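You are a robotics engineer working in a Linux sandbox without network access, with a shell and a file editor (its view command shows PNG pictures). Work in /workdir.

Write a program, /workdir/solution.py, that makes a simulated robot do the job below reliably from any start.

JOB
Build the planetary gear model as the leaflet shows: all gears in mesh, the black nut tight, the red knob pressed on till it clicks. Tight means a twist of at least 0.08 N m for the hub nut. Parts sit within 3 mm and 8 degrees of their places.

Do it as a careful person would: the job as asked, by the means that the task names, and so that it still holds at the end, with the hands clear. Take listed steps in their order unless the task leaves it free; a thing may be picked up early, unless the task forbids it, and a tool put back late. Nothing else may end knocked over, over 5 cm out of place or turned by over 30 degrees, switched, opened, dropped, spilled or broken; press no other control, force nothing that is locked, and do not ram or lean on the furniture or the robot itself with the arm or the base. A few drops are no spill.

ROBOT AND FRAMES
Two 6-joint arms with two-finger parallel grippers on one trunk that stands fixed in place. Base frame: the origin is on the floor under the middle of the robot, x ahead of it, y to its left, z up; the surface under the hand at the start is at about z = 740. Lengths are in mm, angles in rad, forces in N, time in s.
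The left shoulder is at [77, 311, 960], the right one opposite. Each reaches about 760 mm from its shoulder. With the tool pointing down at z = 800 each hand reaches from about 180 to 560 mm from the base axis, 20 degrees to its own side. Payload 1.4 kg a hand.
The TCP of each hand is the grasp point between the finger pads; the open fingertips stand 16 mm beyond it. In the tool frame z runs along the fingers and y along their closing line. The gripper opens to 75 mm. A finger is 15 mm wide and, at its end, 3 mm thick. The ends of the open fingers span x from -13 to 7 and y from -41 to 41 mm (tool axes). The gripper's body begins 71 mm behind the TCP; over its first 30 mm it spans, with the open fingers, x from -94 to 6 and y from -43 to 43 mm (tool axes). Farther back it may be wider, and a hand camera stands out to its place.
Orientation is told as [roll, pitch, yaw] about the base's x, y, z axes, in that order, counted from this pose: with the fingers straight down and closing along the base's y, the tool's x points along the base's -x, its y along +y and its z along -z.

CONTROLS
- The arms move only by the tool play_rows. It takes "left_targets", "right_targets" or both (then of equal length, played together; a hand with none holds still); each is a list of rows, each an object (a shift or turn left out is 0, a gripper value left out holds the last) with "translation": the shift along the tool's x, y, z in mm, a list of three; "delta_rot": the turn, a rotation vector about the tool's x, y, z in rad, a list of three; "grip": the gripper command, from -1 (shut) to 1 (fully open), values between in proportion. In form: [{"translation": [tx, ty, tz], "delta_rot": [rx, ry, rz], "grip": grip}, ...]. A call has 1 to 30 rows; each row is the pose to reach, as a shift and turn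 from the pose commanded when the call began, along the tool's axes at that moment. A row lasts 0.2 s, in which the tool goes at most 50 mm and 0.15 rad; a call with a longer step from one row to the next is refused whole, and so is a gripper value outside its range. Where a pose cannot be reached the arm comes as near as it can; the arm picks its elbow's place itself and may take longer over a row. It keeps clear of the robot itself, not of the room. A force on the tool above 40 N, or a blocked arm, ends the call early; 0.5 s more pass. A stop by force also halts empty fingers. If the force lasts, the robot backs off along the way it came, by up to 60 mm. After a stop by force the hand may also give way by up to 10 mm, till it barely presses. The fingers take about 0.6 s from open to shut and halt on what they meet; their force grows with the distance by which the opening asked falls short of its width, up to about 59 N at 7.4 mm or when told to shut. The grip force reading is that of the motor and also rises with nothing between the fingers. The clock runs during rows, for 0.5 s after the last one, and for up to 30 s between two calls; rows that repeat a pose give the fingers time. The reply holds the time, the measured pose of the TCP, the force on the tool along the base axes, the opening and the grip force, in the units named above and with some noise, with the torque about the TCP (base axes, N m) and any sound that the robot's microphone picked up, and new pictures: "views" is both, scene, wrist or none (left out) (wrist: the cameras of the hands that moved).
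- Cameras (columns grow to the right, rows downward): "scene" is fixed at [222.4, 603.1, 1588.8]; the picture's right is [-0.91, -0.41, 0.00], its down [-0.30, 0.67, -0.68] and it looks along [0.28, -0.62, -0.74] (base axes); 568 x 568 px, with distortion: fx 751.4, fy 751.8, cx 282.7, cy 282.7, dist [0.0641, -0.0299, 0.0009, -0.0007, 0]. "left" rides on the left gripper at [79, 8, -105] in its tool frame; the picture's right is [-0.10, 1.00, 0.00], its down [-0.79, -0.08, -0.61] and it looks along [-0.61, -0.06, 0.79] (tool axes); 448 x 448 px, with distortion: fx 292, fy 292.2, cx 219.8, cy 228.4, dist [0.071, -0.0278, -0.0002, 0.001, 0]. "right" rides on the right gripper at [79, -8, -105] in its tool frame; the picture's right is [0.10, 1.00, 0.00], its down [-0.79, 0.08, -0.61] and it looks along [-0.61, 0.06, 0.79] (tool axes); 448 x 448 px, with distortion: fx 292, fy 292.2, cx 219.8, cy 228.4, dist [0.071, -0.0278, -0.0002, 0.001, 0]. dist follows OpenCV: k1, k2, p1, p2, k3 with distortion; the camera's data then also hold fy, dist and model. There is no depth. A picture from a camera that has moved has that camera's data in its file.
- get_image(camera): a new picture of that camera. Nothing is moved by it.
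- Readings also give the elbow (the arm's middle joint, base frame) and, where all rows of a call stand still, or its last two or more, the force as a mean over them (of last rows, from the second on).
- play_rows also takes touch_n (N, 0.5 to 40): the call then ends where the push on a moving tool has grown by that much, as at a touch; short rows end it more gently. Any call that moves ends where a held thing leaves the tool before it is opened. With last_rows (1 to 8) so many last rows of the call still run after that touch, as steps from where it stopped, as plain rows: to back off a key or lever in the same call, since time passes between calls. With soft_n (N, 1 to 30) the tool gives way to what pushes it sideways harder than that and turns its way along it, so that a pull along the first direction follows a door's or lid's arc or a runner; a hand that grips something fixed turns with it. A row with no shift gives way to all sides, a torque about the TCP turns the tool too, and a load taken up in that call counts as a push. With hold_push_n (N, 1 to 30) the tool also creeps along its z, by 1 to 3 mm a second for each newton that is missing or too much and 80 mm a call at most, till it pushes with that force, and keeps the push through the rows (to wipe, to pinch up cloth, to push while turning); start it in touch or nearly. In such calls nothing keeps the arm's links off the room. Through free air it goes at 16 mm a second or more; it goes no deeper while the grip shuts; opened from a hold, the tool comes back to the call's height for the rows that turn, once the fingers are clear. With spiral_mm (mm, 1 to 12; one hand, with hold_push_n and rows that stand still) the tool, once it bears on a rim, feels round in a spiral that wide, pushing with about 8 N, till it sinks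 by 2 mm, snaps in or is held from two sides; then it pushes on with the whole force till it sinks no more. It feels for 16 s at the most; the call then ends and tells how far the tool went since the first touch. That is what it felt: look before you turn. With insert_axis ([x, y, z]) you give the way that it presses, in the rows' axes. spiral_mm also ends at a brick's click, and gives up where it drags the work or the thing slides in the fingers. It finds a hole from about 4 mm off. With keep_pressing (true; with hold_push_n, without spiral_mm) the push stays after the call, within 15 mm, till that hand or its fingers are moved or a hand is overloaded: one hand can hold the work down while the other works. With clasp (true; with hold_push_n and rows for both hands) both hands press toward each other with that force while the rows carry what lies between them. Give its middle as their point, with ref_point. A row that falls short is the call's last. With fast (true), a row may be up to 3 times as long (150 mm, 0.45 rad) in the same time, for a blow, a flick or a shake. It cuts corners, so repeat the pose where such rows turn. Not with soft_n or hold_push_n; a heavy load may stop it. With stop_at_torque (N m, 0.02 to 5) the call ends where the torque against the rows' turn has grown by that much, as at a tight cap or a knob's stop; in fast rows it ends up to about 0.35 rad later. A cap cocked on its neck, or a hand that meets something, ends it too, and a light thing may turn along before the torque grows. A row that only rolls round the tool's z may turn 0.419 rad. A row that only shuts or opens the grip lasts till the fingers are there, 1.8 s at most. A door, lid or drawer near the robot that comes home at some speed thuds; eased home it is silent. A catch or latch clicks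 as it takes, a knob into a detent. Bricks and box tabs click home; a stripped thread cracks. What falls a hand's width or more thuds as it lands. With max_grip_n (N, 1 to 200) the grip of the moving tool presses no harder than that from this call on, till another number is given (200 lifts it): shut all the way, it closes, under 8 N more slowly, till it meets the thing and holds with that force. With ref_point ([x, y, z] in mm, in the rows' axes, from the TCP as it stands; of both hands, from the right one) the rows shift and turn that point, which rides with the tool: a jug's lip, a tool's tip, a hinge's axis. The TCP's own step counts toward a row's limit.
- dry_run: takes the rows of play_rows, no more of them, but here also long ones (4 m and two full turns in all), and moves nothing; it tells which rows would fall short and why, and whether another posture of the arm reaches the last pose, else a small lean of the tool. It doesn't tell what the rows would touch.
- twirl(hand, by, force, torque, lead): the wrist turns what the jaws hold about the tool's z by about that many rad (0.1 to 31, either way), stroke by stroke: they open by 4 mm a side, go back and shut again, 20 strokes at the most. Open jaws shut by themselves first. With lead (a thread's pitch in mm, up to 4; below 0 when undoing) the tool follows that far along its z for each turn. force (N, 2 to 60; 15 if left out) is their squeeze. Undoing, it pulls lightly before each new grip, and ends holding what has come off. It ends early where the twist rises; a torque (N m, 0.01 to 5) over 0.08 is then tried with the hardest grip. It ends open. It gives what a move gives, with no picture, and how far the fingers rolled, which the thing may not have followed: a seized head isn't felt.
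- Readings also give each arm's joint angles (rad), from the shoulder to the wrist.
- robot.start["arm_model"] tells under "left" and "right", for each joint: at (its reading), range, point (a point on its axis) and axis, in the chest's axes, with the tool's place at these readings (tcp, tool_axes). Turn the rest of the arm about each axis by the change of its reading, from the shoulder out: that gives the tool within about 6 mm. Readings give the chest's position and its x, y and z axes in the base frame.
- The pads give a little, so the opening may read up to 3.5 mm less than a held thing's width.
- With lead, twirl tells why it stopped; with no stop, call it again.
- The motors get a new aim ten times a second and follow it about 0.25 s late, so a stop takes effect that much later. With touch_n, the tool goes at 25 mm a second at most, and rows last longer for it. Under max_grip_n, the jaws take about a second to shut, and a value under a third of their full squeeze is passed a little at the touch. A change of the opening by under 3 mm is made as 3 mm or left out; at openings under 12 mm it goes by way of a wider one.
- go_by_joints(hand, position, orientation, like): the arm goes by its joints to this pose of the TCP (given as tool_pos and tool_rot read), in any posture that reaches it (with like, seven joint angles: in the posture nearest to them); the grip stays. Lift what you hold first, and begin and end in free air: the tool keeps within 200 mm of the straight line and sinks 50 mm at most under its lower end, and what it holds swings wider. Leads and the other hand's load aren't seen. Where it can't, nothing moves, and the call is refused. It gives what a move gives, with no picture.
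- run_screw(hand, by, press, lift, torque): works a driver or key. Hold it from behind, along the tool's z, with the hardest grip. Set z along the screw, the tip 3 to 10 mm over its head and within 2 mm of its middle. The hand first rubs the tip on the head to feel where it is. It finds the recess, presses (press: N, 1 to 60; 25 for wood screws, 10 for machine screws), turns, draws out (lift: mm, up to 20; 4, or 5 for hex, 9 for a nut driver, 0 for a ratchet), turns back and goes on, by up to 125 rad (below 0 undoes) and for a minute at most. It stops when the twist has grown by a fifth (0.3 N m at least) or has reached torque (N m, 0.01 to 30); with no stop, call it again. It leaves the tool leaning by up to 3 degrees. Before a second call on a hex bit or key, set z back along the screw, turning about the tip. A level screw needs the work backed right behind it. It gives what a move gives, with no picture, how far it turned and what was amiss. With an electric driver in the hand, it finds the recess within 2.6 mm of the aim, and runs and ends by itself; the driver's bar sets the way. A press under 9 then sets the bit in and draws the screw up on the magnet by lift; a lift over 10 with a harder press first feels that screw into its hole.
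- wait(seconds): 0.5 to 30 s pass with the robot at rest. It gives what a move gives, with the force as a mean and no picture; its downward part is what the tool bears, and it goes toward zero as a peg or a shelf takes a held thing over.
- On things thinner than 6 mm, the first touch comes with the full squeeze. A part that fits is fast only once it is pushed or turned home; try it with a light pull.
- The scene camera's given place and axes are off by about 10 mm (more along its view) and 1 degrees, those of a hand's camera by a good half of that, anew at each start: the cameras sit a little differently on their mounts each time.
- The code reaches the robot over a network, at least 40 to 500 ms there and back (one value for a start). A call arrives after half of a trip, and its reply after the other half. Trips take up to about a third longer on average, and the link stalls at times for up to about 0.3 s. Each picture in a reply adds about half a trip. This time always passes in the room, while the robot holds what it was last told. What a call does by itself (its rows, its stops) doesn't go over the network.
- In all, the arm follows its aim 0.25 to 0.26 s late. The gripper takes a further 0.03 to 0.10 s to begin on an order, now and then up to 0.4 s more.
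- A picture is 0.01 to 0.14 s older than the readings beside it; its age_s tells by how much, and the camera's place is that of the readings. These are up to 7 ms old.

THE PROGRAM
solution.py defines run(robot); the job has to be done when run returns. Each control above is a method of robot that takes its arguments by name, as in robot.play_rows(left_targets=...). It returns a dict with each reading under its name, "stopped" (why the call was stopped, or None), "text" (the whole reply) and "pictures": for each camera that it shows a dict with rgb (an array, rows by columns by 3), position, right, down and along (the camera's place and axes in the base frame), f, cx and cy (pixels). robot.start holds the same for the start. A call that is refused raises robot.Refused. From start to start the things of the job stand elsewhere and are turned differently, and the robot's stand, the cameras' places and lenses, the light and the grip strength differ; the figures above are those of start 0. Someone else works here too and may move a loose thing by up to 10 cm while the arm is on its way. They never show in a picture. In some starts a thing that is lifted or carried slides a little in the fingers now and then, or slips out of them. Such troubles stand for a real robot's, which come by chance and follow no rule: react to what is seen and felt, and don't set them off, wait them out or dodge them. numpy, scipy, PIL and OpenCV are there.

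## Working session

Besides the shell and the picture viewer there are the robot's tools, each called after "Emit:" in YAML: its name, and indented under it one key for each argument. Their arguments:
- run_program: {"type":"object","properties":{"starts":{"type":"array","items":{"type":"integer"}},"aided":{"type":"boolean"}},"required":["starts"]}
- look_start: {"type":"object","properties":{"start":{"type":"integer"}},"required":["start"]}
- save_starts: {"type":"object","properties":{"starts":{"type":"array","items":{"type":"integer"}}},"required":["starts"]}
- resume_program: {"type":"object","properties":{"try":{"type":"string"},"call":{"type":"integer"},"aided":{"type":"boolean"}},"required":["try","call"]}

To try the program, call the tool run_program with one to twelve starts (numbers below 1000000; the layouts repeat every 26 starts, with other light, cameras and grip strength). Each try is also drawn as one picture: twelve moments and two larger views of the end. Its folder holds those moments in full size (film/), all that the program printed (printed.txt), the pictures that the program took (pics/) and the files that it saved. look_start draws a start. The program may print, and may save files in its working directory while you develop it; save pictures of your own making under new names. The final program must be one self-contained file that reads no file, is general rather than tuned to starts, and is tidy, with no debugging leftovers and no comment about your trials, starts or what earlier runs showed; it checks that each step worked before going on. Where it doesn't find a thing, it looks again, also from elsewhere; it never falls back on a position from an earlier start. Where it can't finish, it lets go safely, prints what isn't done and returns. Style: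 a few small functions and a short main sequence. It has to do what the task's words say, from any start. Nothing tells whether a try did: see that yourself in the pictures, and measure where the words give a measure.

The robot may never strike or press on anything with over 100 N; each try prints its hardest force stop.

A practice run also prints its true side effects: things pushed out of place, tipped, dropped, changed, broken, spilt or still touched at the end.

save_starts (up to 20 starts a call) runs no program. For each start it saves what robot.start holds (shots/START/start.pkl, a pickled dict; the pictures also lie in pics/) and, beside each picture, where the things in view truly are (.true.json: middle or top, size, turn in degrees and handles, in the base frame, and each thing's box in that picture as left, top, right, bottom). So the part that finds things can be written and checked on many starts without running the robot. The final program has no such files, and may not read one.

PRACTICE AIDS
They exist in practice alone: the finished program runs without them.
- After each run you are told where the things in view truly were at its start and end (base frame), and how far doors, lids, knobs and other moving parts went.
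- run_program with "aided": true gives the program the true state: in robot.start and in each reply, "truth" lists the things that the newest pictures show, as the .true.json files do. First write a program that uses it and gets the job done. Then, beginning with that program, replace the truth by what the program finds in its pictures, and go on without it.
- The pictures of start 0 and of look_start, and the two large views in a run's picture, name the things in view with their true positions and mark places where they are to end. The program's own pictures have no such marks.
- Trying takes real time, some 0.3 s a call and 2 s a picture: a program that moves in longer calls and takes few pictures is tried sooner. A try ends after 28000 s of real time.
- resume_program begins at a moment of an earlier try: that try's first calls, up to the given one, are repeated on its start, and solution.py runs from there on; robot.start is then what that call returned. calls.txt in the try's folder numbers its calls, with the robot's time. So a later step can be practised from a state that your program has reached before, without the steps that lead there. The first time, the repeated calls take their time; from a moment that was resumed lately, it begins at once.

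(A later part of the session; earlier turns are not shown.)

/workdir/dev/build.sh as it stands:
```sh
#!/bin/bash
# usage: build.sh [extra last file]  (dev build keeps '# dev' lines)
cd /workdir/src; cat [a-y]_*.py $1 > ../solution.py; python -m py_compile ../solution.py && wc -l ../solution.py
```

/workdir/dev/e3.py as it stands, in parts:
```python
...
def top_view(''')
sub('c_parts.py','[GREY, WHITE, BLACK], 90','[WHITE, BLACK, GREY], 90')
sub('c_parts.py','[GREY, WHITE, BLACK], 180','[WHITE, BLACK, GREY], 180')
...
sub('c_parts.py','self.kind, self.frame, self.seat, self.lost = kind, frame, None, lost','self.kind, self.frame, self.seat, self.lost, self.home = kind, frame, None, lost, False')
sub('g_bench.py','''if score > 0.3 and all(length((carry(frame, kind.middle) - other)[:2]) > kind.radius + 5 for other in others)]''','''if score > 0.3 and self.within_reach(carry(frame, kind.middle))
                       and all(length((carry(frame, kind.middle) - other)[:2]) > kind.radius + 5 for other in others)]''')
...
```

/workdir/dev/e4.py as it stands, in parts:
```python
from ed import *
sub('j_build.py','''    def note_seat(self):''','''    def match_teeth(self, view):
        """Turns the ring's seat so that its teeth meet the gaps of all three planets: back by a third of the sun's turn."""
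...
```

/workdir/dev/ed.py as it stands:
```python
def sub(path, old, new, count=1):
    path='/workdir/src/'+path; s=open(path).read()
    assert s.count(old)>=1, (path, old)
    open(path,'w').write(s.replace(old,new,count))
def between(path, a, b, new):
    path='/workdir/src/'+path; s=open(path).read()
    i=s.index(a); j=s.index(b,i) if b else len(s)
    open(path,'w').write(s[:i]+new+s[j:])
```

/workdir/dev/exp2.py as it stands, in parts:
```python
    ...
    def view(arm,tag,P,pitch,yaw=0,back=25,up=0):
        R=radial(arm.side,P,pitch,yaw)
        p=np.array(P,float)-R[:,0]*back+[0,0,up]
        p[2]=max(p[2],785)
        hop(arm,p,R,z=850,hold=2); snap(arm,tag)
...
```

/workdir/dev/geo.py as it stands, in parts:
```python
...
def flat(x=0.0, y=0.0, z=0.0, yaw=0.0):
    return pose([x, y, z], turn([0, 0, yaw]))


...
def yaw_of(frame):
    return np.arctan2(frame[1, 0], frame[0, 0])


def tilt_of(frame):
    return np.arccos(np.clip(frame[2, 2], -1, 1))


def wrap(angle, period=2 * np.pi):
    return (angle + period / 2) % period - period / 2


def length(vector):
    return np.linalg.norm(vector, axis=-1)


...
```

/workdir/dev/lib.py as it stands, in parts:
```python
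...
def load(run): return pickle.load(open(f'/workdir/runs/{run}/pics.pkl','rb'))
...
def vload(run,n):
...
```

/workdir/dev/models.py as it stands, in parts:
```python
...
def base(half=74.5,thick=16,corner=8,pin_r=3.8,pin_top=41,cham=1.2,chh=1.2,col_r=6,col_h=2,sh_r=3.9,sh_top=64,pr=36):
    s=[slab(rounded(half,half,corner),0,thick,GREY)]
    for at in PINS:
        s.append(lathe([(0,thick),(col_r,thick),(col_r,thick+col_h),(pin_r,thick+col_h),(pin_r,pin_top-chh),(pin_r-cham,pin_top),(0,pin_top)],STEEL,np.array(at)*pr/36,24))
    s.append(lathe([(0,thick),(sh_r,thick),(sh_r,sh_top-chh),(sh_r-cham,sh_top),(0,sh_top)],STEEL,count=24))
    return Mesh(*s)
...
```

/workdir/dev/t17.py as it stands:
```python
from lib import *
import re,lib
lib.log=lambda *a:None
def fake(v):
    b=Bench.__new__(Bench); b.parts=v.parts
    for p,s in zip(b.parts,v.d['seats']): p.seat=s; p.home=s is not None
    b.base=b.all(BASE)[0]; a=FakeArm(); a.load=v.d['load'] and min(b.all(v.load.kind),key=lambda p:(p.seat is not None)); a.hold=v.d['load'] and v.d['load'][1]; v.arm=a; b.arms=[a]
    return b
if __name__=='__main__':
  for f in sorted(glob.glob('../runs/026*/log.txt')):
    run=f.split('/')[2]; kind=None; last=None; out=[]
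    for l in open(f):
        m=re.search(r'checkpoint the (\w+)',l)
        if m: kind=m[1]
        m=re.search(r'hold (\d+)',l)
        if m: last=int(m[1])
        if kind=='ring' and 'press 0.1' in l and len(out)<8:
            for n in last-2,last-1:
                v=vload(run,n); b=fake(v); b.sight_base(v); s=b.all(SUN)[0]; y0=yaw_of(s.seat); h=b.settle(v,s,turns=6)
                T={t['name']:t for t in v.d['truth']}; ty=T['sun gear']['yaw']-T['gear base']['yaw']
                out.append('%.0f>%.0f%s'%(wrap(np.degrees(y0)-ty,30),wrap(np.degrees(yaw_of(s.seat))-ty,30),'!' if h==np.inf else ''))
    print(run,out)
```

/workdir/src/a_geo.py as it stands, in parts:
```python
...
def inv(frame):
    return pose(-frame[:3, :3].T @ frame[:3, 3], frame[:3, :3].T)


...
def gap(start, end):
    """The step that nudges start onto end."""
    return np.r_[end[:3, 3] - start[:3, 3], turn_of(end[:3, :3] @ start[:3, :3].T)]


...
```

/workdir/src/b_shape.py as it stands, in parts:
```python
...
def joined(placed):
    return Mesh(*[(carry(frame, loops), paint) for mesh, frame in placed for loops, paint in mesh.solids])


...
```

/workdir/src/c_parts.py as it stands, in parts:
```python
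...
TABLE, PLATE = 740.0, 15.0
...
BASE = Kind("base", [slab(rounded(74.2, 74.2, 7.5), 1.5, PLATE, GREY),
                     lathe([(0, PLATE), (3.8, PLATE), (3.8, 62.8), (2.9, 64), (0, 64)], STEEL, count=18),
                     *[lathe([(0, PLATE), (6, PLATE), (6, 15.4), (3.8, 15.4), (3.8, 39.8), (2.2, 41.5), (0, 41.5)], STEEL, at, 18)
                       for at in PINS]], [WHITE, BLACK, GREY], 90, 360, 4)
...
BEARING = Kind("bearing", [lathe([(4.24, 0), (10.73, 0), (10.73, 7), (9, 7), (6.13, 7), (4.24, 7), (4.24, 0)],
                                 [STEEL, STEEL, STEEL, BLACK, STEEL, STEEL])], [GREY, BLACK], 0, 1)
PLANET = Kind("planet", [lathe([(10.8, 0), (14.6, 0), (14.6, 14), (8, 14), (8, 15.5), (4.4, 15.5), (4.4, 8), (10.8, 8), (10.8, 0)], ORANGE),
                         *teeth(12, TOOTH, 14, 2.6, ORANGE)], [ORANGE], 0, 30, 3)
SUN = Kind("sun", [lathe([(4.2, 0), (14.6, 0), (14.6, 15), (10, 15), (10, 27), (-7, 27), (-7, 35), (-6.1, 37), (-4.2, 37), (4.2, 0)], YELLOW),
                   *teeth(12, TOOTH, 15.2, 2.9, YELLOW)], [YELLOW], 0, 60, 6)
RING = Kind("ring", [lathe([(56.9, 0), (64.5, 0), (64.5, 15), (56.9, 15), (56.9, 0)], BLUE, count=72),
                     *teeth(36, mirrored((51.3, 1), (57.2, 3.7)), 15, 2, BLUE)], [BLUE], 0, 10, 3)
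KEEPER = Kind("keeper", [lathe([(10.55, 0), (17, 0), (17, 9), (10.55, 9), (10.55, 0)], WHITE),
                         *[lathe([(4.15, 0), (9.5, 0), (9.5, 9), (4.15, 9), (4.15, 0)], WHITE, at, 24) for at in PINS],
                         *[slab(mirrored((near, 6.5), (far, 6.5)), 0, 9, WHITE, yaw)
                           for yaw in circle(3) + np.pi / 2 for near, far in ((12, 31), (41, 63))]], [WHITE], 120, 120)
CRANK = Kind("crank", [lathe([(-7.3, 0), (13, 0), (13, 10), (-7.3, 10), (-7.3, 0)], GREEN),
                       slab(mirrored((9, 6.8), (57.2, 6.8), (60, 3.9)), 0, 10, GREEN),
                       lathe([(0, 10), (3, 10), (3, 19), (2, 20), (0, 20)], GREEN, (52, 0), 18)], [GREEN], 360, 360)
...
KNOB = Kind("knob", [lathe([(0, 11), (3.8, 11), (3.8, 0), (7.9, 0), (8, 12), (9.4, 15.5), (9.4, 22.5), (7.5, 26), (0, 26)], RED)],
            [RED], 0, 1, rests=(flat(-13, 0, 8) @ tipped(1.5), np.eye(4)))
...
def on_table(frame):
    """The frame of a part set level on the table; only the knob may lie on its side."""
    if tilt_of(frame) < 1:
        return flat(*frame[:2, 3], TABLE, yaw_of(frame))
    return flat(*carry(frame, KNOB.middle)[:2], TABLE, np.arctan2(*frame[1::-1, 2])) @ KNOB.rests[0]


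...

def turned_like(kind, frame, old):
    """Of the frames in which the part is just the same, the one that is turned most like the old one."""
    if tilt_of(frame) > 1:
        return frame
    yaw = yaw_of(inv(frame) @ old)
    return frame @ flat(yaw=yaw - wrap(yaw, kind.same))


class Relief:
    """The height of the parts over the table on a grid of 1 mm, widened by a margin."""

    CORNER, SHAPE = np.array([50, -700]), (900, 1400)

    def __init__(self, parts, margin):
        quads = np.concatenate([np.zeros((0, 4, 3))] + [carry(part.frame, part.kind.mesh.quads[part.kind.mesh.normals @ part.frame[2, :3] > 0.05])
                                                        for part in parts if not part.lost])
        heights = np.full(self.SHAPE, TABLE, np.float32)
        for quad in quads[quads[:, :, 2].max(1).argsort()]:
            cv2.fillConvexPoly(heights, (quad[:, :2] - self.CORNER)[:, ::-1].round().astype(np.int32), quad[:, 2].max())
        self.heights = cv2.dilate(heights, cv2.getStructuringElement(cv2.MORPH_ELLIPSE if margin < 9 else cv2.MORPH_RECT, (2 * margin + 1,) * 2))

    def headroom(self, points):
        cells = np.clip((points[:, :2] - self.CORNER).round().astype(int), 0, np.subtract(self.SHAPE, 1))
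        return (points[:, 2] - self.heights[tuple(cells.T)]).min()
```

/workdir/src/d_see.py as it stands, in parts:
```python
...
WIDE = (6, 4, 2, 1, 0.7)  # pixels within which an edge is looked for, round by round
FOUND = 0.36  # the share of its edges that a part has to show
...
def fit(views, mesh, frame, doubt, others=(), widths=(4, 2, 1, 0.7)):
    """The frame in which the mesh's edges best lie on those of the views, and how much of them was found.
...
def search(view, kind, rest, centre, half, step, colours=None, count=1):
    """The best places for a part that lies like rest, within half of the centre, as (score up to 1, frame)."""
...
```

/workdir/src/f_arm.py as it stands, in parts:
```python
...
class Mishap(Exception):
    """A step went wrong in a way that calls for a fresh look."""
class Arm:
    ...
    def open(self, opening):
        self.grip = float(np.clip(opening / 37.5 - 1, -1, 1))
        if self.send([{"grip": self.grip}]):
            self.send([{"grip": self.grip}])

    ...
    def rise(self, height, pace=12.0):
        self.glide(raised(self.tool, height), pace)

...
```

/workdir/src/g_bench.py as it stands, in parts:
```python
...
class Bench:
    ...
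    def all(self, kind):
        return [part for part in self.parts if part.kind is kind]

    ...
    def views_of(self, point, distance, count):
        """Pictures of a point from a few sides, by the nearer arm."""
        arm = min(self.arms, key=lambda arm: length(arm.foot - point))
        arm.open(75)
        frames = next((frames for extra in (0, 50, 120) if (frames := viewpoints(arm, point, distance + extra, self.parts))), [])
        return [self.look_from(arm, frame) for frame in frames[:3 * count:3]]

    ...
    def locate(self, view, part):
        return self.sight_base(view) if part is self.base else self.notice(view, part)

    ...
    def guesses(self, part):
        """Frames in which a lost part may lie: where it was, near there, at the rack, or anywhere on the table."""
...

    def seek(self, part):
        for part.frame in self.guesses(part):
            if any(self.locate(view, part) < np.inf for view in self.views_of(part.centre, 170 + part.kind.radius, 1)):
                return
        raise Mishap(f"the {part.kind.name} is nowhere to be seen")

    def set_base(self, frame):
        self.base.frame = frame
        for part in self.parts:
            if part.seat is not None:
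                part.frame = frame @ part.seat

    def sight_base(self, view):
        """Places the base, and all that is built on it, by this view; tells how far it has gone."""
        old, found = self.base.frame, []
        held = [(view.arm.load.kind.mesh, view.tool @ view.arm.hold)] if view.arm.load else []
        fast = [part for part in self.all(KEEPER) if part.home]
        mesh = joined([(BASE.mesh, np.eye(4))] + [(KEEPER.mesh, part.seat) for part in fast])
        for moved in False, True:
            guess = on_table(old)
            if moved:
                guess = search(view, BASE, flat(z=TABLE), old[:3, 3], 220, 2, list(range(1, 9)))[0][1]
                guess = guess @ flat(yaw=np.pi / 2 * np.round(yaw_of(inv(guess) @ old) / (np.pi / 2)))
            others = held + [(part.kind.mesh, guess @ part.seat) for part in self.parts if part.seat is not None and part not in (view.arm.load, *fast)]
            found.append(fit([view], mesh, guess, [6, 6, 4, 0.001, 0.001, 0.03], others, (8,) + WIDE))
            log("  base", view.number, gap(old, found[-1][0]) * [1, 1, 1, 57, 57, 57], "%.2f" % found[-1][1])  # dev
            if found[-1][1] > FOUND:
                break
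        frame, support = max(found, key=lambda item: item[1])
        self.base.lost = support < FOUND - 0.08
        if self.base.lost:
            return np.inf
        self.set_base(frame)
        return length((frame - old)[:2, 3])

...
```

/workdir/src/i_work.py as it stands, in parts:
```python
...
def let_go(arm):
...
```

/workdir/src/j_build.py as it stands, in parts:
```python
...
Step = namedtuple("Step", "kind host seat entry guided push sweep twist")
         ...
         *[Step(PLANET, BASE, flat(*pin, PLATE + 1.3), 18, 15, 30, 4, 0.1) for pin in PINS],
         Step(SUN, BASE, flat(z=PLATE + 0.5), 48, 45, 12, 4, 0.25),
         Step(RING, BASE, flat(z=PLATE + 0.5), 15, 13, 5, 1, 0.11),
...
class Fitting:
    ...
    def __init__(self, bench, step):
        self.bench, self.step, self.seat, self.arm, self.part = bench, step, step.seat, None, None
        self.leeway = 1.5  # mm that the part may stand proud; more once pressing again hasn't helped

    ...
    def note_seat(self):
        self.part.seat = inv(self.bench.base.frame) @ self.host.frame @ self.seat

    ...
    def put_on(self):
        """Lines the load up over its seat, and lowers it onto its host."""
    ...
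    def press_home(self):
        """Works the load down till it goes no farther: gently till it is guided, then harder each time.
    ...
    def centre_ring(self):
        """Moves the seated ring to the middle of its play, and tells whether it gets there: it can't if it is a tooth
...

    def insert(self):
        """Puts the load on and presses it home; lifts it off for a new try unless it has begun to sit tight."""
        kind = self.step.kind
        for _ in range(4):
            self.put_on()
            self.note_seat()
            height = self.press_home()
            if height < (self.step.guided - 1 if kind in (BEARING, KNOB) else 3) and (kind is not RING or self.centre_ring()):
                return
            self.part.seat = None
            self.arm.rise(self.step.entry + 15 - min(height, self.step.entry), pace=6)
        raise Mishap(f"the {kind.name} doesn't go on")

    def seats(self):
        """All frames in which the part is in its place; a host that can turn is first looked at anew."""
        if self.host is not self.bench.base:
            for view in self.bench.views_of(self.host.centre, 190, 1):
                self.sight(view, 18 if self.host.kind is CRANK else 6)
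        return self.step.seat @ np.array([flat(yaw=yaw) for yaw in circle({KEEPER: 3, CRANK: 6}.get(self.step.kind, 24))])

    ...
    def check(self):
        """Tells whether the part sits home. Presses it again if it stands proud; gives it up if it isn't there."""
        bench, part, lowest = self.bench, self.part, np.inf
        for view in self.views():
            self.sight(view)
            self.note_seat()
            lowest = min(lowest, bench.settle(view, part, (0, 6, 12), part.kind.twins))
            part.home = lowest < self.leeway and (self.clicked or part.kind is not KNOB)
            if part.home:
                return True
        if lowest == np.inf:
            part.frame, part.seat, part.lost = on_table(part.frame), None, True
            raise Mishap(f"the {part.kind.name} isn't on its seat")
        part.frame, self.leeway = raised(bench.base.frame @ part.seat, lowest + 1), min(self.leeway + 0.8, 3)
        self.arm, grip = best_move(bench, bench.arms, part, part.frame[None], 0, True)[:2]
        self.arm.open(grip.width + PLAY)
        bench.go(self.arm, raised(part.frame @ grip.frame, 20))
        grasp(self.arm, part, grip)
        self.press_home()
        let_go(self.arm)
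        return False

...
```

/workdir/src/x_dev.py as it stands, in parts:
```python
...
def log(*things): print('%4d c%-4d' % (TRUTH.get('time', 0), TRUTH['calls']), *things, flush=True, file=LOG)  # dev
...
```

```bash
cd /workdir/dev; cat > e5.py <<'E'
from ed import *
between('c_parts.py','def turned_like(','class Relief','''def turned_like(kind, frame, old):
    """Of the frames in which the part has the same outline, the one that is turned most like the old one."""
    if tilt_of(frame) > 1:
        return frame
    yaw = yaw_of(inv(frame) @ old)
    return frame @ flat(yaw=yaw - wrap(yaw, kind.period or kind.same))


''')
between('g_bench.py','    def seek(self, part):','    def set_base','''    def seek(self, part):
        old = part.frame
        for guess in self.guesses(part):
            part.frame = turned_like(part.kind, guess, old)
            if any(self.locate(view, part) < np.inf for view in self.views_of(part.centre, 170 + part.kind.radius, 1)):
                return
        part.frame = old
        raise Mishap(f"the {part.kind.name} is nowhere to be seen")

''')
between('g_bench.py','    def sight_base(self, view):','        frame, support = max(found, key=lambda item: item[1])\n        self.base.lost','''    def base_guesses(self, view):
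        """Where the base was, then where the view suggests that it has been slid to."""
        old = on_table(self.base.frame)
        yield old
        for score, guess in search(view, BASE, flat(z=TABLE), old[:3, 3], 220, 2, list(range(1, 9)), count=3):
            if score > 0.2 and length((guess - old)[:2, 3]) < 125:
                yield turned_like(BASE, guess, old)

    def sight_base(self, view):
        """Places the base, and all that is built on it, by this view; tells how far it has gone."""
        old, found = self.base.frame, []
        held = [(view.arm.load.kind.mesh, view.tool @ view.arm.hold)] if view.arm.load else []
        fast = [part for part in self.all(KEEPER) if part.home]
        mesh = joined([(BASE.mesh, np.eye(4))] + [(KEEPER.mesh, part.seat) for part in fast])
        for guess in self.base_guesses(view):
            others = held + [(part.kind.mesh, guess @ part.seat) for part in self.parts if part.seat is not None and part not in (view.arm.load, *fast)]
            found.append(fit([view], mesh, guess, [6, 6, 4, 0.001, 0.001, 0.03], others, (8,) + WIDE))
            log("  base", view.number, gap(old, found[-1][0]) * [1, 1, 1, 57, 57, 57], "%.2f" % found[-1][1])  # dev
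            if found[-1][1] > FOUND:
                break
''')
sub('j_build.py','Step(SUN, BASE, flat(z=PLATE + 0.5),','Step(SUN, BASE, flat(z=PLATE + 0.5, yaw=np.pi / 12),')
sub('j_build.py','{KEEPER: 3, CRANK: 6}','{PLANET: 12, SUN: 12, KEEPER: 3, CRANK: 6}')
between('j_build.py','    def insert(self):','    def seats(self):','''    def work_in(self):
        """Presses the load home and tells whether it went in, or has begun to sit tight; else lifts it off."""
        kind, self.pressed = self.step.kind, False
        self.note_seat()
        height = self.press_home()
        self.pressed = height < (self.step.guided - 1 if kind in (BEARING, KNOB) else 3) and (kind is not RING or self.centre_ring())
        if not self.pressed:
            self.arm.rise(self.step.entry + 15 - min(height, self.step.entry), pace=6)
            self.part.seat = None
        return self.pressed

    def insert(self):
        for _ in range(4):
            self.put_on()
            if self.work_in():
                return
        raise Mishap(f"the {self.step.kind.name} doesn't go on")

''')
sub('j_build.py','self.bench, self.step, self.seat, self.arm, self.part = bench, step, step.seat, None, None','self.bench, self.step, self.seat, self.arm, self.part, self.pressed = bench, step, step.seat, None, None, False')
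sub('j_build.py','part.home = lowest < self.leeway and (self.clicked','part.home = self.pressed and lowest < self.leeway and (self.clicked')
sub('j_build.py','''        self.press_home()
        let_go(self.arm)
        return False''','''        if not self.work_in():
            self.insert()
        let_go(self.arm)
        return False''')
E
python e5.py; cat > t18.py <<'E'
from t17 import *
import lib
lib.log=print
v=vload('026_start32',24); b=fake(v); print(b.sight_base(v), b.base.frame[:3,3])
E
python t18.py; grep -hE "^ *[0-9]+ c[0-9]+ +base [0-9]+" ../runs/02[56]*/log.txt | awk '{print $NF}' | sort -n | awk '{a[NR]=$1} END {print NR, a[1],a[int(NR*.005)],a[int(NR*.01)],a[int(NR*.02)],a[int(NR*.05)],a[int(NR*.5)]}'; grep -E "^ *[0-9]+ c[0-9]+ +base [0-9]+" ../runs/026*/log.txt | awk '$NF<0.36' | wc -l
```

```text
  base 24 [ 0.14 -9.82  9.19 -0.01  0.   -0.77] 0.16
  base 24 [-52.71 -19.7   -1.07   0.05  -0.03  -0.89] 0.61
56.269759426922036 [581.37   7.48 738.93]
2734 0.08 0.18 0.27 0.31 0.37 0.56
99
```

```bash
cd /workdir/dev; cat > moved.py <<'E'
import sys,re,glob,pickle,numpy as np
# true jumps of things not in the hand
for run in sorted(sum([glob.glob('../runs/%s*'%a) for a in sys.argv[1:]],[])):
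    kind=None; out=[]
    for l in open(run+'/log.txt'):
        m=re.search(r'checkpoint (?:the )?(\w+)',l)
        if m: kind=m[1]
        m=re.search(r'base (\d+) \[(.*?)\] (\S+)',l)
        if m:
            v=np.array(m[2].split(),float)
            if np.hypot(*v[:2])>20 and float(m[3])>0.36: out.append('%ss BASE %.0f in %s'%(l.split()[0],np.hypot(*v[:2]),kind))
        m=re.search(r'noticed \d+ (\w+) \[.*?\] \[(.*?)\]',l)
        if m:
            v=np.array(m[2].split(),float)
            if np.hypot(*v[:2])>25: out.append('%ss %s %.0f in %s'%(l.split()[0],m[1],np.hypot(*v[:2]),kind))
        if 'MISHAP' in l and 'left the tool' in l: out.append('%ss SLIP in %s'%(l.split()[0],kind))
        m=re.search(r'hold \d+ \[(.*?)\] (\S+)',l)
        if m:
            v=np.array(m[1].split(),float)
            if (np.linalg.norm(v[:3])>4 or np.linalg.norm(v[3:5])>5) and float(m[2])>0.36: out.append('%ss slide %s in %s'%(l.split()[0],v.round(),kind))
    print(run[8:],out[:7])
E
python moved.py 022 023 024 025 026
```

```text
Traceback (most recent call last):
  File "/workdir/dev/moved.py", line 5, in <module>
    for l in open(run+'/log.txt'):
             ~~~~^^^^^^^^^^^^^^^^
FileNotFoundError: [Errno 2] No such file or directory: '../runs/022_start10/log.txt'
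```

```bash
cd /workdir/dev; sed -i 's/^    kind=None; out=\[\]/    kind=None; out=[]\n    if not glob.glob(run+"\/log.txt"): continue/' moved.py; python moved.py 01[5-9] 02
```

```text
025_start26 []
025_start27 []
025_start28 []
025_start29 ['782s slide [ 5.  0.  3.  0.  1. -2.] in ring']
025_start30 ['698s SLIP in ring', '1432s knob 58 in knob']
025_start31 []
025_start32 ['332s bearing 116 in bearing', '424s bearing 134 in bearing']
025_start33 ['240s keeper 60 in bearing', '326s slide [-3. -0. -3.  0. -1. -0.] in bearing']
025_start34 ['551s planet 70 in planet']
025_start35 ['598s planet 78 in planet']
025_start36 ['653s planet 71 in planet']
025_start37 ['142s SLIP in bearing', '148s BASE 34 in bearing', '306s BASE 56 in bearing', '1741s slide [ 5.  0. -5.  0. 12. -0.] in knob', '2110s slide [ 4. -0. -4. -0.  5.  0.] in knob', '2179s knob 72 in knob']
026_start27 ['1788s knob 69 in knob']
026_start28 ['818s slide [ 0.  0. -0. -1.  7.  0.] in ring', '826s slide [ 0. -0.  0. -0.  5.  1.] in ring', '930s slide [ 0.  0. -0. -2.  8. -2.] in ring', '1074s slide [ 0.  0. -0. -1.  5. -0.] in ring', '1460s slide [ 0. -0.  0. -0.  5. -1.] in ring', '1928s slide [ 0.  0. -0. -1.  6. -1.] in ring']
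026_start31 []
026_start32 ['124s BASE 219 in bearing']
026_start33 ['804s SLIP in keeper']
026_start36 ['189s slide [ 0. -0.  2.  0. 11. -0.] in bearing', '611s planet 69 in planet', '1204s slide [ 0. -0. -1.  0.  8. -1.] in ring', '1213s slide [ 0.  0. -1.  0.  6.  0.] in ring', '1275s keeper 62 in keeper']
026_start38 []
026_start39 ['504s planet 70 in planet']
026_start40 ['516s planet 52 in planet', '1158s slide [ 0. -2. -7. -8. -3.  1.] in ring', '1170s slide [-1.  0.  0.  5.  0.  5.] in ring', '1223s SLIP in ring']
026_start41 ['421s planet 63 in planet', '510s planet 69 in planet', '794s SLIP in ring', '1736s knob 39 in knob']
026_start42 []
026_start43 ['562s planet 62 in planet', '688s planet 69 in planet', '2031s knob 33 in knob']
```

```bash
cd /workdir; dev/build.sh; df -h /workdir | tail -1; du -sh runs; python - <<'E'
import pickle,glob
for r in '27','36','42':
    out=[]
    for f in sorted(glob.glob(f'/workdir/runs/026_start{r}/v*.pkl'))[-22:]:
        out+=[t['yaw'] for t in pickle.load(open(f,'rb'))['truth'] if 'nut' in t['name']]
    print(out)
E
```

```text
1696 ../solution.py
/dev/vda        252G  8.3G   73G  11% /
6.5G	runs
[150.0, 150.0, 150.0, 150.0, 150.0, 150.0, 150.0, 150.0, 150.0, 150.0, 150.0, 150.0, 150.0, 150.0, 150.0, 150.0, 150.0, 150.0, 150.0, 150.0, 150.0, 150.0]
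[167.0, -51.0, 89.0, -134.0, 1.0, 132.0, -91.0, -134.0, -134.0, -134.0, -134.0, -134.0, -134.0, -134.0, -134.0, -134.0, -134.0, -134.0, -134.0, -134.0, -134.0, -134.0]
[-31.0, -31.0, -31.0, -31.0, -31.0, -31.0, -31.0, -31.0, -31.0, -31.0, -31.0, -31.0, -31.0, -31.0, -31.0, -31.0, -31.0, -31.0, -31.0, -31.0, -31.0, -31.0]
```

Emit:
run_program:
  starts: [44,45,46,47,48,49,50,51,52,55,56,60]
  aided: true

```text
start 44: the program ran to its end; ended at 994 s after 536 calls; force stops 0; side effects: none; picture: runs/027_start44/film.png
truly, at the start (base frame, mm): gear base middle [455.0, -80.0, 772.0], turned -69.0 degrees; ball bearing middle [510.0, 262.0, 755.0], turned -90.0 degrees; planet gear middle [419.0, 102.0, 748.0], turned 34.0 degrees; ball bearing middle [510.0, 210.0, 755.0], turned -90.0 degrees; planet gear middle [547.0, 97.0, 748.0], turned -172.0 degrees; ball bearing middle [510.0, 158.0, 755.0], turned -90.0 degrees; planet gear middle [713.0, 410.0, 748.0], turned 154.0 degrees; sun gear middle [634.0, 21.0, 758.0], turned -14.0 degrees; ring gear middle [695.0, -100.0, 747.0], turned -91.0 degrees; three-armed keeper middle [658.0, 234.0, 744.0], turned 67.0 degrees; crank arm middle [305.0, -160.0, 750.0], turned -3.0 degrees; hub nut middle [521.0, -254.0, 747.0], turned -102.0 degrees; crank knob middle [486.0, 52.0, 749.0], turned 47.0 degrees
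truly, at the end (base frame, mm): gear base middle [410.0, -379.0, 772.0], turned -90.0 degrees; ball bearing middle [306.0, -38.0, 757.0], turned -152.0 degrees; planet gear middle [419.0, 102.0, 748.0], turned 34.0 degrees; ball bearing middle [308.0, -42.0, 750.0], turned -151.0 degrees; planet gear middle [547.0, 97.0, 748.0], turned -172.0 degrees; ball bearing middle [311.0, -39.0, 743.0], turned -90.0 degrees; planet gear middle [713.0, 410.0, 748.0], turned 154.0 degrees; sun gear middle [634.0, 21.0, 758.0], turned -14.0 degrees; ring gear middle [695.0, -100.0, 747.0], turned -91.0 degrees; three-armed keeper middle [658.0, 234.0, 744.0], turned 67.0 degrees; crank arm middle [305.0, -160.0, 750.0], turned -3.0 degrees
Stopped: the bearing is nowhere to be seen. Not done: the bearing put on, the bearing put on, the bearing put on, the planet put on, the planet put on, the planet put on, the sun put on, the ring put on, the keeper put on, the crank put on, the nut put on, the nut tightened, the knob put on

start 45: the program ran to its end; ended at 1084 s after 521 calls; force stops 0; side effects: none; picture: runs/027_start45/film.png
truly, at the start (base frame, mm): gear base middle [539.0, -188.0, 772.0], turned 30.0 degrees; ball bearing middle [460.0, 112.0, 755.0], turned -90.0 degrees; planet gear middle [298.0, -128.0, 748.0], turned -130.0 degrees; ball bearing middle [460.0, 60.0, 755.0], turned -90.0 degrees; planet gear middle [401.0, 237.0, 748.0], turned 103.0 degrees; ball bearing middle [460.0, 8.0, 755.0], turned -90.0 degrees; planet gear middle [645.0, 258.0, 748.0], turned 115.0 degrees; sun gear middle [734.0, 200.0, 758.0], turned 147.0 degrees; ring gear middle [614.0, -469.0, 747.0], turned -84.0 degrees; three-armed keeper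 middle [617.0, 59.0, 744.0], turned 122.0 degrees; crank arm middle [385.0, -200.0, 750.0], turned 122.0 degrees; hub nut middle [460.0, -50.0, 747.0], turned 18.0 degrees; crank knob middle [489.0, -398.0, 749.0], turned -114.0 degrees
truly, at the end (base frame, mm): gear base middle [359.0, -492.0, 772.0], turned 82.0 degrees; ball bearing middle [372.0, -526.0, 766.0], turned 172.0 degrees; planet gear middle [298.0, -128.0, 748.0], turned -130.0 degrees; ball bearing middle [372.0, -526.0, 759.0], turned 53.0 degrees; ball bearing middle [323.0, -487.0, 759.0], turned 53.0 degrees; sun gear middle [734.0, 200.0, 758.0], turned 147.0 degrees; ring gear middle [614.0, -469.0, 747.0], turned -84.0 degrees; three-armed keeper middle [617.0, 59.0, 744.0], turned 122.0 degrees; crank arm middle [385.0, -200.0, 750.0], turned 122.0 degrees; hub nut middle [460.0, -50.0, 747.0], turned 18.0 degrees; crank knob middle [489.0, -398.0, 749.0], turned -114.0 degrees
Stopped: the bearing doesn't go on. Not done: the bearing put on, the bearing put on, the planet put on, the planet put on, the planet put on, the sun put on, the ring put on, the keeper put on, the crank put on, the nut put on, the nut tightened, the knob put on

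start 46: the program ran to its end; ended at 1653 s after 779 calls; force stops 0; side effects: none; picture: runs/027_start46/film.png
truly, at the start (base frame, mm): gear base middle [428.0, -72.0, 772.0], turned 83.0 degrees; ball bearing middle [460.0, 162.0, 755.0], turned -90.0 degrees; planet gear middle [750.0, 173.0, 748.0], turned -104.0 degrees; ball bearing middle [460.0, 110.0, 755.0], turned -90.0 degrees; planet gear middle [684.0, -49.0, 748.0], turned -112.0 degrees; ball bearing middle [460.0, 58.0, 755.0], turned -90.0 degrees; planet gear middle [624.0, -153.0, 748.0], turned 97.0 degrees; sun gear middle [596.0, 229.0, 758.0], turned -68.0 degrees; ring gear middle [569.0, -274.0, 747.0], turned 69.0 degrees; three-armed keeper middle [599.0, 102.0, 744.0], turned 120.0 degrees; crank arm middle [416.0, -203.0, 750.0], turned 16.0 degrees; hub nut middle [433.0, -377.0, 747.0], turned 49.0 degrees; crank knob middle [362.0, -361.0, 749.0], turned 82.0 degrees
truly, at the end (base frame, mm): gear base middle [434.0, -81.0, 772.0], turned 88.0 degrees; planet gear middle [454.0, -50.0, 763.0], turned 162.0 degrees; planet gear middle [398.0, -80.0, 763.0], turned 43.0 degrees; planet gear middle [451.0, -113.0, 763.0], turned 43.0 degrees; sun gear middle [435.0, -81.0, 772.0], turned 162.0 degrees; ring gear middle [435.0, -81.0, 761.0], turned 33.0 degrees; three-armed keeper middle [440.0, -93.0, 775.0], turned -152.0 degrees; crank arm middle [453.0, -65.0, 790.0], turned 40.0 degrees; hub nut middle [434.0, -81.0, 799.0], turned 32.0 degrees; crank knob middle [475.0, -47.0, 802.0], turned 146.0 degrees
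The model is built.

start 47: the program ran to its end; ended at 2489 s after 1413 calls; force stops 0; side effects: none; picture: runs/027_start47/film.png
truly, at the start (base frame, mm): gear base middle [317.0, -180.0, 772.0], turned -160.0 degrees; ball bearing middle [460.0, 112.0, 755.0], turned -90.0 degrees; planet gear middle [664.0, -91.0, 748.0], turned -66.0 degrees; ball bearing middle [460.0, 59.0, 755.0], turned -85.0 degrees; planet gear middle [390.0, 203.0, 748.0], turned 31.0 degrees; ball bearing middle [456.0, -6.0, 752.0], turned -89.0 degrees; planet gear middle [498.0, -173.0, 748.0], turned -156.0 degrees; sun gear middle [314.0, -26.0, 758.0], turned 99.0 degrees; ring gear middle [514.0, -291.0, 747.0], turned -79.0 degrees; three-armed keeper middle [628.0, 141.0, 744.0], turned 75.0 degrees; crank arm middle [525.0, -474.0, 750.0], turned 155.0 degrees; hub nut middle [292.0, -389.0, 747.0], turned 88.0 degrees; crank knob middle [644.0, -313.0, 749.0], turned 63.0 degrees
truly, at the end (base frame, mm): gear base middle [365.0, -438.0, 772.0], turned 143.0 degrees; planet gear middle [401.0, -442.0, 763.0], turned -54.0 degrees; planet gear middle [351.0, -405.0, 763.0], turned -23.0 degrees; planet gear middle [343.0, -467.0, 763.0], turned 124.0 degrees; sun gear middle [365.0, -438.0, 772.0], turned 41.0 degrees; ring gear middle [365.0, -438.0, 761.0], turned -132.0 degrees; three-armed keeper middle [360.0, -426.0, 775.0], turned 23.0 degrees; crank arm middle [343.0, -430.0, 790.0], turned 161.0 degrees; hub nut middle [253.0, -344.0, 753.0], turned -19.0 degrees; crank knob middle [644.0, -313.0, 749.0], turned 63.0 degrees
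Stopped: the nut is nowhere to be seen. Not done: the nut put on, the nut tightened, the knob put on

start 48: the program ran to its end; ended at 1720 s after 704 calls; force stops 0; side effects: none; picture: runs/027_start48/film.png
truly, at the start (base frame, mm): gear base middle [401.0, 51.0, 772.0], turned 97.0 degrees; ball bearing middle [460.0, 262.0, 755.0], turned -90.0 degrees; planet gear middle [662.0, 160.0, 748.0], turned 63.0 degrees; ball bearing middle [460.0, 210.0, 755.0], turned -90.0 degrees; planet gear middle [600.0, 35.0, 748.0], turned -167.0 degrees; ball bearing middle [460.0, 158.0, 755.0], turned -90.0 degrees; planet gear middle [668.0, 21.0, 748.0], turned -107.0 degrees; sun gear middle [402.0, 224.0, 758.0], turned -128.0 degrees; ring gear middle [633.0, -110.0, 747.0], turned -164.0 degrees; three-armed keeper middle [605.0, 279.0, 744.0], turned 98.0 degrees; crank arm middle [541.0, 40.0, 750.0], turned 90.0 degrees; hub nut middle [555.0, -270.0, 747.0], turned -101.0 degrees; crank knob middle [514.0, -126.0, 749.0], turned -163.0 degrees
truly, at the end (base frame, mm): gear base middle [401.0, 51.0, 772.0], turned 97.0 degrees; planet gear middle [365.0, 47.0, 763.0], turned -38.0 degrees; planet gear middle [415.0, 83.0, 763.0], turned -8.0 degrees; planet gear middle [422.0, 22.0, 763.0], turned -39.0 degrees; sun gear middle [401.0, 50.0, 772.0], turned -157.0 degrees; ring gear middle [401.0, 50.0, 761.0], turned -128.0 degrees; three-armed keeper middle [388.0, 49.0, 775.0], turned 96.0 degrees; crank arm middle [383.0, 65.0, 790.0], turned 142.0 degrees; hub nut middle [401.0, 51.0, 799.0], turned -49.0 degrees; crank knob middle [360.0, 83.0, 802.0], turned 66.0 degrees
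The model is built.

start 49: the program ran to its end; ended at 1490 s after 742 calls; force stops 0; side effects: none; picture: runs/027_start49/film.png
truly, at the start (base frame, mm): gear base middle [525.0, -2.0, 772.0], turned -94.0 degrees; ball bearing middle [460.0, 212.0, 755.0], turned -90.0 degrees; planet gear middle [641.0, 289.0, 748.0], turned 125.0 degrees; ball bearing middle [460.0, 160.0, 755.0], turned -90.0 degrees; planet gear middle [688.0, 0.0, 748.0], turned -124.0 degrees; ball bearing middle [460.0, 108.0, 755.0], turned -90.0 degrees; planet gear middle [335.0, 113.0, 748.0], turned -63.0 degrees; sun gear middle [501.0, 326.0, 758.0], turned 127.0 degrees; ring gear middle [576.0, -231.0, 747.0], turned 62.0 degrees; three-armed keeper middle [598.0, 174.0, 744.0], turned 92.0 degrees; crank arm middle [333.0, -104.0, 750.0], turned 157.0 degrees; hub nut middle [442.0, -151.0, 747.0], turned 145.0 degrees; crank knob middle [420.0, -95.0, 749.0], turned 94.0 degrees
truly, at the end (base frame, mm): gear base middle [369.0, 436.0, 772.0], turned -28.0 degrees; planet gear middle [387.0, 468.0, 763.0], turned 167.0 degrees; planet gear middle [388.0, 405.0, 763.0], turned -105.0 degrees; planet gear middle [333.0, 436.0, 763.0], turned -13.0 degrees; sun gear middle [369.0, 436.0, 772.0], turned 135.0 degrees; ring gear middle [369.0, 436.0, 761.0], turned -144.0 degrees; three-armed keeper middle [357.0, 436.0, 775.0], turned 91.0 degrees; crank arm middle [346.0, 429.0, 791.0], turned -164.0 degrees; hub nut middle [369.0, 436.0, 799.0], turned -81.0 degrees; crank knob middle [319.0, 421.0, 803.0], turned -60.0 degrees
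The model is built.

start 50: the program ran to its end; ended at 1544 s after 758 calls; force stops 0; side effects: none; picture: runs/027_start50/film.png
truly, at the start (base frame, mm): gear base middle [569.0, -79.0, 772.0], turned -79.0 degrees; ball bearing middle [460.0, 212.0, 755.0], turned -90.0 degrees; planet gear middle [326.0, 76.0, 748.0], turned -79.0 degrees; ball bearing middle [460.0, 160.0, 755.0], turned -90.0 degrees; planet gear middle [427.0, -119.0, 748.0], turned 48.0 degrees; ball bearing middle [460.0, 108.0, 755.0], turned -90.0 degrees; planet gear middle [500.0, 277.0, 748.0], turned 69.0 degrees; sun gear middle [580.0, 67.0, 758.0], turned -3.0 degrees; ring gear middle [586.0, -350.0, 747.0], turned -62.0 degrees; three-armed keeper middle [647.0, 221.0, 744.0], turned 50.0 degrees; crank arm middle [355.0, -156.0, 750.0], turned 90.0 degrees; hub nut middle [446.0, -4.0, 747.0], turned 155.0 degrees; crank knob middle [468.0, -342.0, 749.0], turned -108.0 degrees
truly, at the end (base frame, mm): gear base middle [386.0, -473.0, 772.0], turned -125.0 degrees; planet gear middle [389.0, -437.0, 763.0], turned 159.0 degrees; planet gear middle [416.0, -494.0, 763.0], turned -23.0 degrees; planet gear middle [353.0, -489.0, 763.0], turned -172.0 degrees; sun gear middle [387.0, -473.0, 772.0], turned -135.0 degrees; ring gear middle [387.0, -473.0, 761.0], turned -20.0 degrees; three-armed keeper middle [397.0, -481.0, 775.0], turned -125.0 degrees; crank arm middle [410.0, -479.0, 790.0], turned -14.0 degrees; hub nut middle [386.0, -473.0, 799.0], turned 105.0 degrees; crank knob middle [438.0, -486.0, 802.0], turned -162.0 degrees
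The model is built.

start 51: the program ran to its end; ended at 966 s after 537 calls; force stops 0; side effects: none; picture: runs/027_start51/film.png
truly, at the start (base frame, mm): gear base middle [581.0, -114.0, 772.0], turned -84.0 degrees; ball bearing middle [460.0, 112.0, 755.0], turned -90.0 degrees; planet gear middle [609.0, 31.0, 748.0], turned 54.0 degrees; ball bearing middle [460.0, 60.0, 755.0], turned -90.0 degrees; planet gear middle [344.0, -28.0, 748.0], turned 151.0 degrees; ball bearing middle [460.0, 8.0, 755.0], turned -90.0 degrees; planet gear middle [669.0, -273.0, 748.0], turned 158.0 degrees; sun gear middle [473.0, -254.0, 758.0], turned -158.0 degrees; ring gear middle [651.0, -479.0, 747.0], turned 10.0 degrees; three-armed keeper middle [567.0, 167.0, 744.0], turned 82.0 degrees; crank arm middle [564.0, -360.0, 750.0], turned 9.0 degrees; hub nut middle [285.0, -218.0, 747.0], turned 156.0 degrees; crank knob middle [445.0, -190.0, 749.0], turned -29.0 degrees
truly, at the end (base frame, mm): gear base middle [369.0, -456.0, 772.0], turned -121.0 degrees; ball bearing middle [270.0, -17.0, 743.0], turned -89.0 degrees; planet gear middle [609.0, 31.0, 748.0], turned 54.0 degrees; ball bearing middle [370.0, -419.0, 759.0], turned -147.0 degrees; planet gear middle [344.0, -28.0, 748.0], turned 151.0 degrees; ball bearing middle [400.0, -474.0, 759.0], turned -75.0 degrees; planet gear middle [669.0, -273.0, 748.0], turned 158.0 degrees; sun gear middle [473.0, -254.0, 758.0], turned -158.0 degrees; ring gear middle [651.0, -479.0, 747.0], turned 10.0 degrees; three-armed keeper middle [567.0, 167.0, 744.0], turned 82.0 degrees; crank arm middle [564.0, -360.0, 750.0], turned 9.0 degrees; hub nut middle [285.0, -218.0,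 747.0], turned 156.0 degrees; crank knob middle [445.0, -190.0, 749.0], turned -29.0 degrees
Stopped: the bearing isn't where it was. Not done: the bearing put on, the planet put on, the planet put on, the planet put on, the sun put on, the ring put on, the keeper put on, the crank put on, the nut put on, the nut tightened, the knob put on

start 52: the program ran to its end; ended at 1755 s after 802 calls; force stops 0; side effects: none; picture: runs/027_start52/film.png
truly, at the start (base frame, mm): gear base middle [521.0, -78.0, 772.0], turned 89.0 degrees; ball bearing middle [460.0, 162.0, 755.0], turned -90.0 degrees; planet gear middle [659.0, -18.0, 748.0], turned -6.0 degrees; ball bearing middle [460.0, 110.0, 755.0], turned -90.0 degrees; planet gear middle [393.0, 223.0, 748.0], turned -34.0 degrees; ball bearing middle [460.0, 58.0, 755.0], turned -90.0 degrees; planet gear middle [543.0, 252.0, 748.0], turned 46.0 degrees; sun gear middle [646.0, 237.0, 758.0], turned 27.0 degrees; ring gear middle [529.0, -305.0, 747.0], turned -88.0 degrees; three-armed keeper middle [571.0, 97.0, 744.0], turned 71.0 degrees; crank arm middle [283.0, -109.0, 750.0], turned 23.0 degrees; hub nut middle [353.0, -162.0, 747.0], turned 11.0 degrees; crank knob middle [333.0, -370.0, 749.0], turned -165.0 degrees
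truly, at the end (base frame, mm): gear base middle [436.0, -499.0, 772.0], turned 141.0 degrees; planet gear middle [413.0, -527.0, 763.0], turned -174.0 degrees; planet gear middle [472.0, -504.0, 763.0], turned -174.0 degrees; planet gear middle [423.0, -465.0, 763.0], turned -83.0 degrees; sun gear middle [436.0, -499.0, 772.0], turned -146.0 degrees; ring gear middle [436.0, -499.0, 761.0], turned -144.0 degrees; three-armed keeper middle [449.0, -501.0, 775.0], turned -99.0 degrees; crank arm middle [457.0, -509.0, 790.0], turned -26.0 degrees; hub nut middle [436.0, -499.0, 799.0], turned -44.0 degrees; crank knob middle [483.0, -522.0, 802.0], turned -152.0 degrees
The model is built.

start 55: the program ran to its end; ended at 1497 s after 676 calls; force stops 0; side effects: none; picture: runs/027_start55/film.png
truly, at the start (base frame, mm): gear base middle [327.0, 45.0, 772.0], turned 162.0 degrees; ball bearing middle [466.0, 299.0, 752.0], turned -85.0 degrees; planet gear middle [563.0, 365.0, 748.0], turned -8.0 degrees; ball bearing middle [460.0, 260.0, 755.0], turned -90.0 degrees; planet gear middle [632.0, 412.0, 748.0], turned 4.0 degrees; ball bearing middle [460.0, 208.0, 755.0], turned -90.0 degrees; planet gear middle [621.0, -34.0, 748.0], turned 80.0 degrees; sun gear middle [623.0, 125.0, 758.0], turned -141.0 degrees; ring gear middle [613.0, -176.0, 747.0], turned 17.0 degrees; three-armed keeper middle [551.0, 241.0, 744.0], turned 87.0 degrees; crank arm middle [534.0, 27.0, 750.0], turned 146.0 degrees; hub nut middle [400.0, -107.0, 747.0], turned 124.0 degrees; crank knob middle [370.0, -220.0, 749.0], turned -80.0 degrees
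truly, at the end (base frame, mm): gear base middle [328.0, 45.0, 772.0], turned 162.0 degrees; planet gear middle [316.0, 10.0, 763.0], turned 177.0 degrees; planet gear middle [303.0, 72.0, 763.0], turned -61.0 degrees; planet gear middle [363.0, 52.0, 763.0], turned 150.0 degrees; sun gear middle [328.0, 45.0, 772.0], turned -157.0 degrees; ring gear middle [327.0, 45.0, 761.0], turned 137.0 degrees; three-armed keeper middle [319.0, 54.0, 775.0], turned 43.0 degrees; crank arm middle [308.0, 59.0, 791.0], turned 143.0 degrees; hub nut middle [328.0, 45.0, 799.0], turned 135.0 degrees; crank knob middle [285.0, 76.0, 804.0], turned -70.0 degrees
The model is built.

start 56: the program ran to its end; ended at 1458 s after 679 calls; force stops 0; side effects: none; picture: runs/027_start56/film.png
truly, at the start (base frame, mm): gear base middle [562.0, -8.0, 772.0], turned 146.0 degrees; ball bearing middle [460.0, 262.0, 755.0], turned -90.0 degrees; planet gear middle [357.0, 170.0, 748.0], turned -108.0 degrees; ball bearing middle [460.0, 210.0, 755.0], turned -90.0 degrees; planet gear middle [331.0, 267.0, 748.0], turned -103.0 degrees; ball bearing middle [460.0, 158.0, 755.0], turned -90.0 degrees; planet gear middle [407.0, 11.0, 748.0], turned -66.0 degrees; sun gear middle [507.0, 316.0, 758.0], turned -112.0 degrees; ring gear middle [448.0, -363.0, 747.0], turned -157.0 degrees; three-armed keeper middle [638.0, 257.0, 744.0], turned 90.0 degrees; crank arm middle [331.0, -108.0, 750.0], turned 126.0 degrees; hub nut middle [573.0, -232.0, 747.0], turned -178.0 degrees; crank knob middle [531.0, -187.0, 749.0], turned 102.0 degrees
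truly, at the end (base frame, mm): gear base middle [369.0, 435.0, 772.0], turned -149.0 degrees; planet gear middle [387.0, 466.0, 763.0], turned -49.0 degrees; planet gear middle [387.0, 403.0, 763.0], turned -140.0 degrees; planet gear middle [333.0, 434.0, 763.0], turned -17.0 degrees; sun gear middle [369.0, 435.0, 772.0], turned -102.0 degrees; ring gear middle [369.0, 434.0, 761.0], turned -26.0 degrees; three-armed keeper middle [356.0, 434.0, 775.0], turned 90.0 degrees; crank arm middle [346.0, 427.0, 790.0], turned -162.0 degrees; hub nut middle [369.0, 435.0, 799.0], turned 46.0 degrees; crank knob middle [319.0, 418.0, 802.0], turned -72.0 degrees
The model is built.

start 60: the program ran to its end; ended at 1937 s after 786 calls; force stops 0; side effects: none; picture: runs/027_start60/film.png
truly, at the start (base frame, mm): gear base middle [529.0, -158.0, 772.0], turned -18.0 degrees; ball bearing middle [460.0, 112.0, 755.0], turned -90.0 degrees; planet gear middle [386.0, 59.0, 748.0], turned 172.0 degrees; ball bearing middle [460.0, 60.0, 755.0], turned -90.0 degrees; planet gear middle [502.0, 239.0, 748.0], turned 125.0 degrees; ball bearing middle [460.0, 8.0, 755.0], turned -90.0 degrees; planet gear middle [685.0, -23.0, 748.0], turned 74.0 degrees; sun gear middle [365.0, -68.0, 758.0], turned 110.0 degrees; ring gear middle [587.0, -361.0, 747.0], turned -1.0 degrees; three-armed keeper middle [560.0, 109.0, 744.0], turned 75.0 degrees; crank arm middle [377.0, -229.0, 750.0], turned -40.0 degrees; hub nut middle [451.0, -290.0, 747.0], turned -155.0 degrees; crank knob middle [417.0, -438.0, 749.0], turned 122.0 degrees
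truly, at the end (base frame, mm): gear base middle [327.0, 199.0, 772.0], turned 32.0 degrees; planet gear middle [307.0, 230.0, 763.0], turned 166.0 degrees; planet gear middle [309.0, 167.0, 763.0], turned 76.0 degrees; planet gear middle [362.0, 200.0, 763.0], turned 136.0 degrees; sun gear middle [326.0, 199.0, 772.0], turned 105.0 degrees; ring gear middle [326.0, 199.0, 761.0], turned 177.0 degrees; three-armed keeper middle [320.0, 187.0, 775.0], turned 151.0 degrees; crank arm middle [303.0, 205.0, 790.0], turned 165.0 degrees; hub nut middle [327.0, 199.0, 799.0], turned -80.0 degrees; crank knob middle [275.0, 213.0, 802.0], turned 89.0 degrees
The model is built.
```

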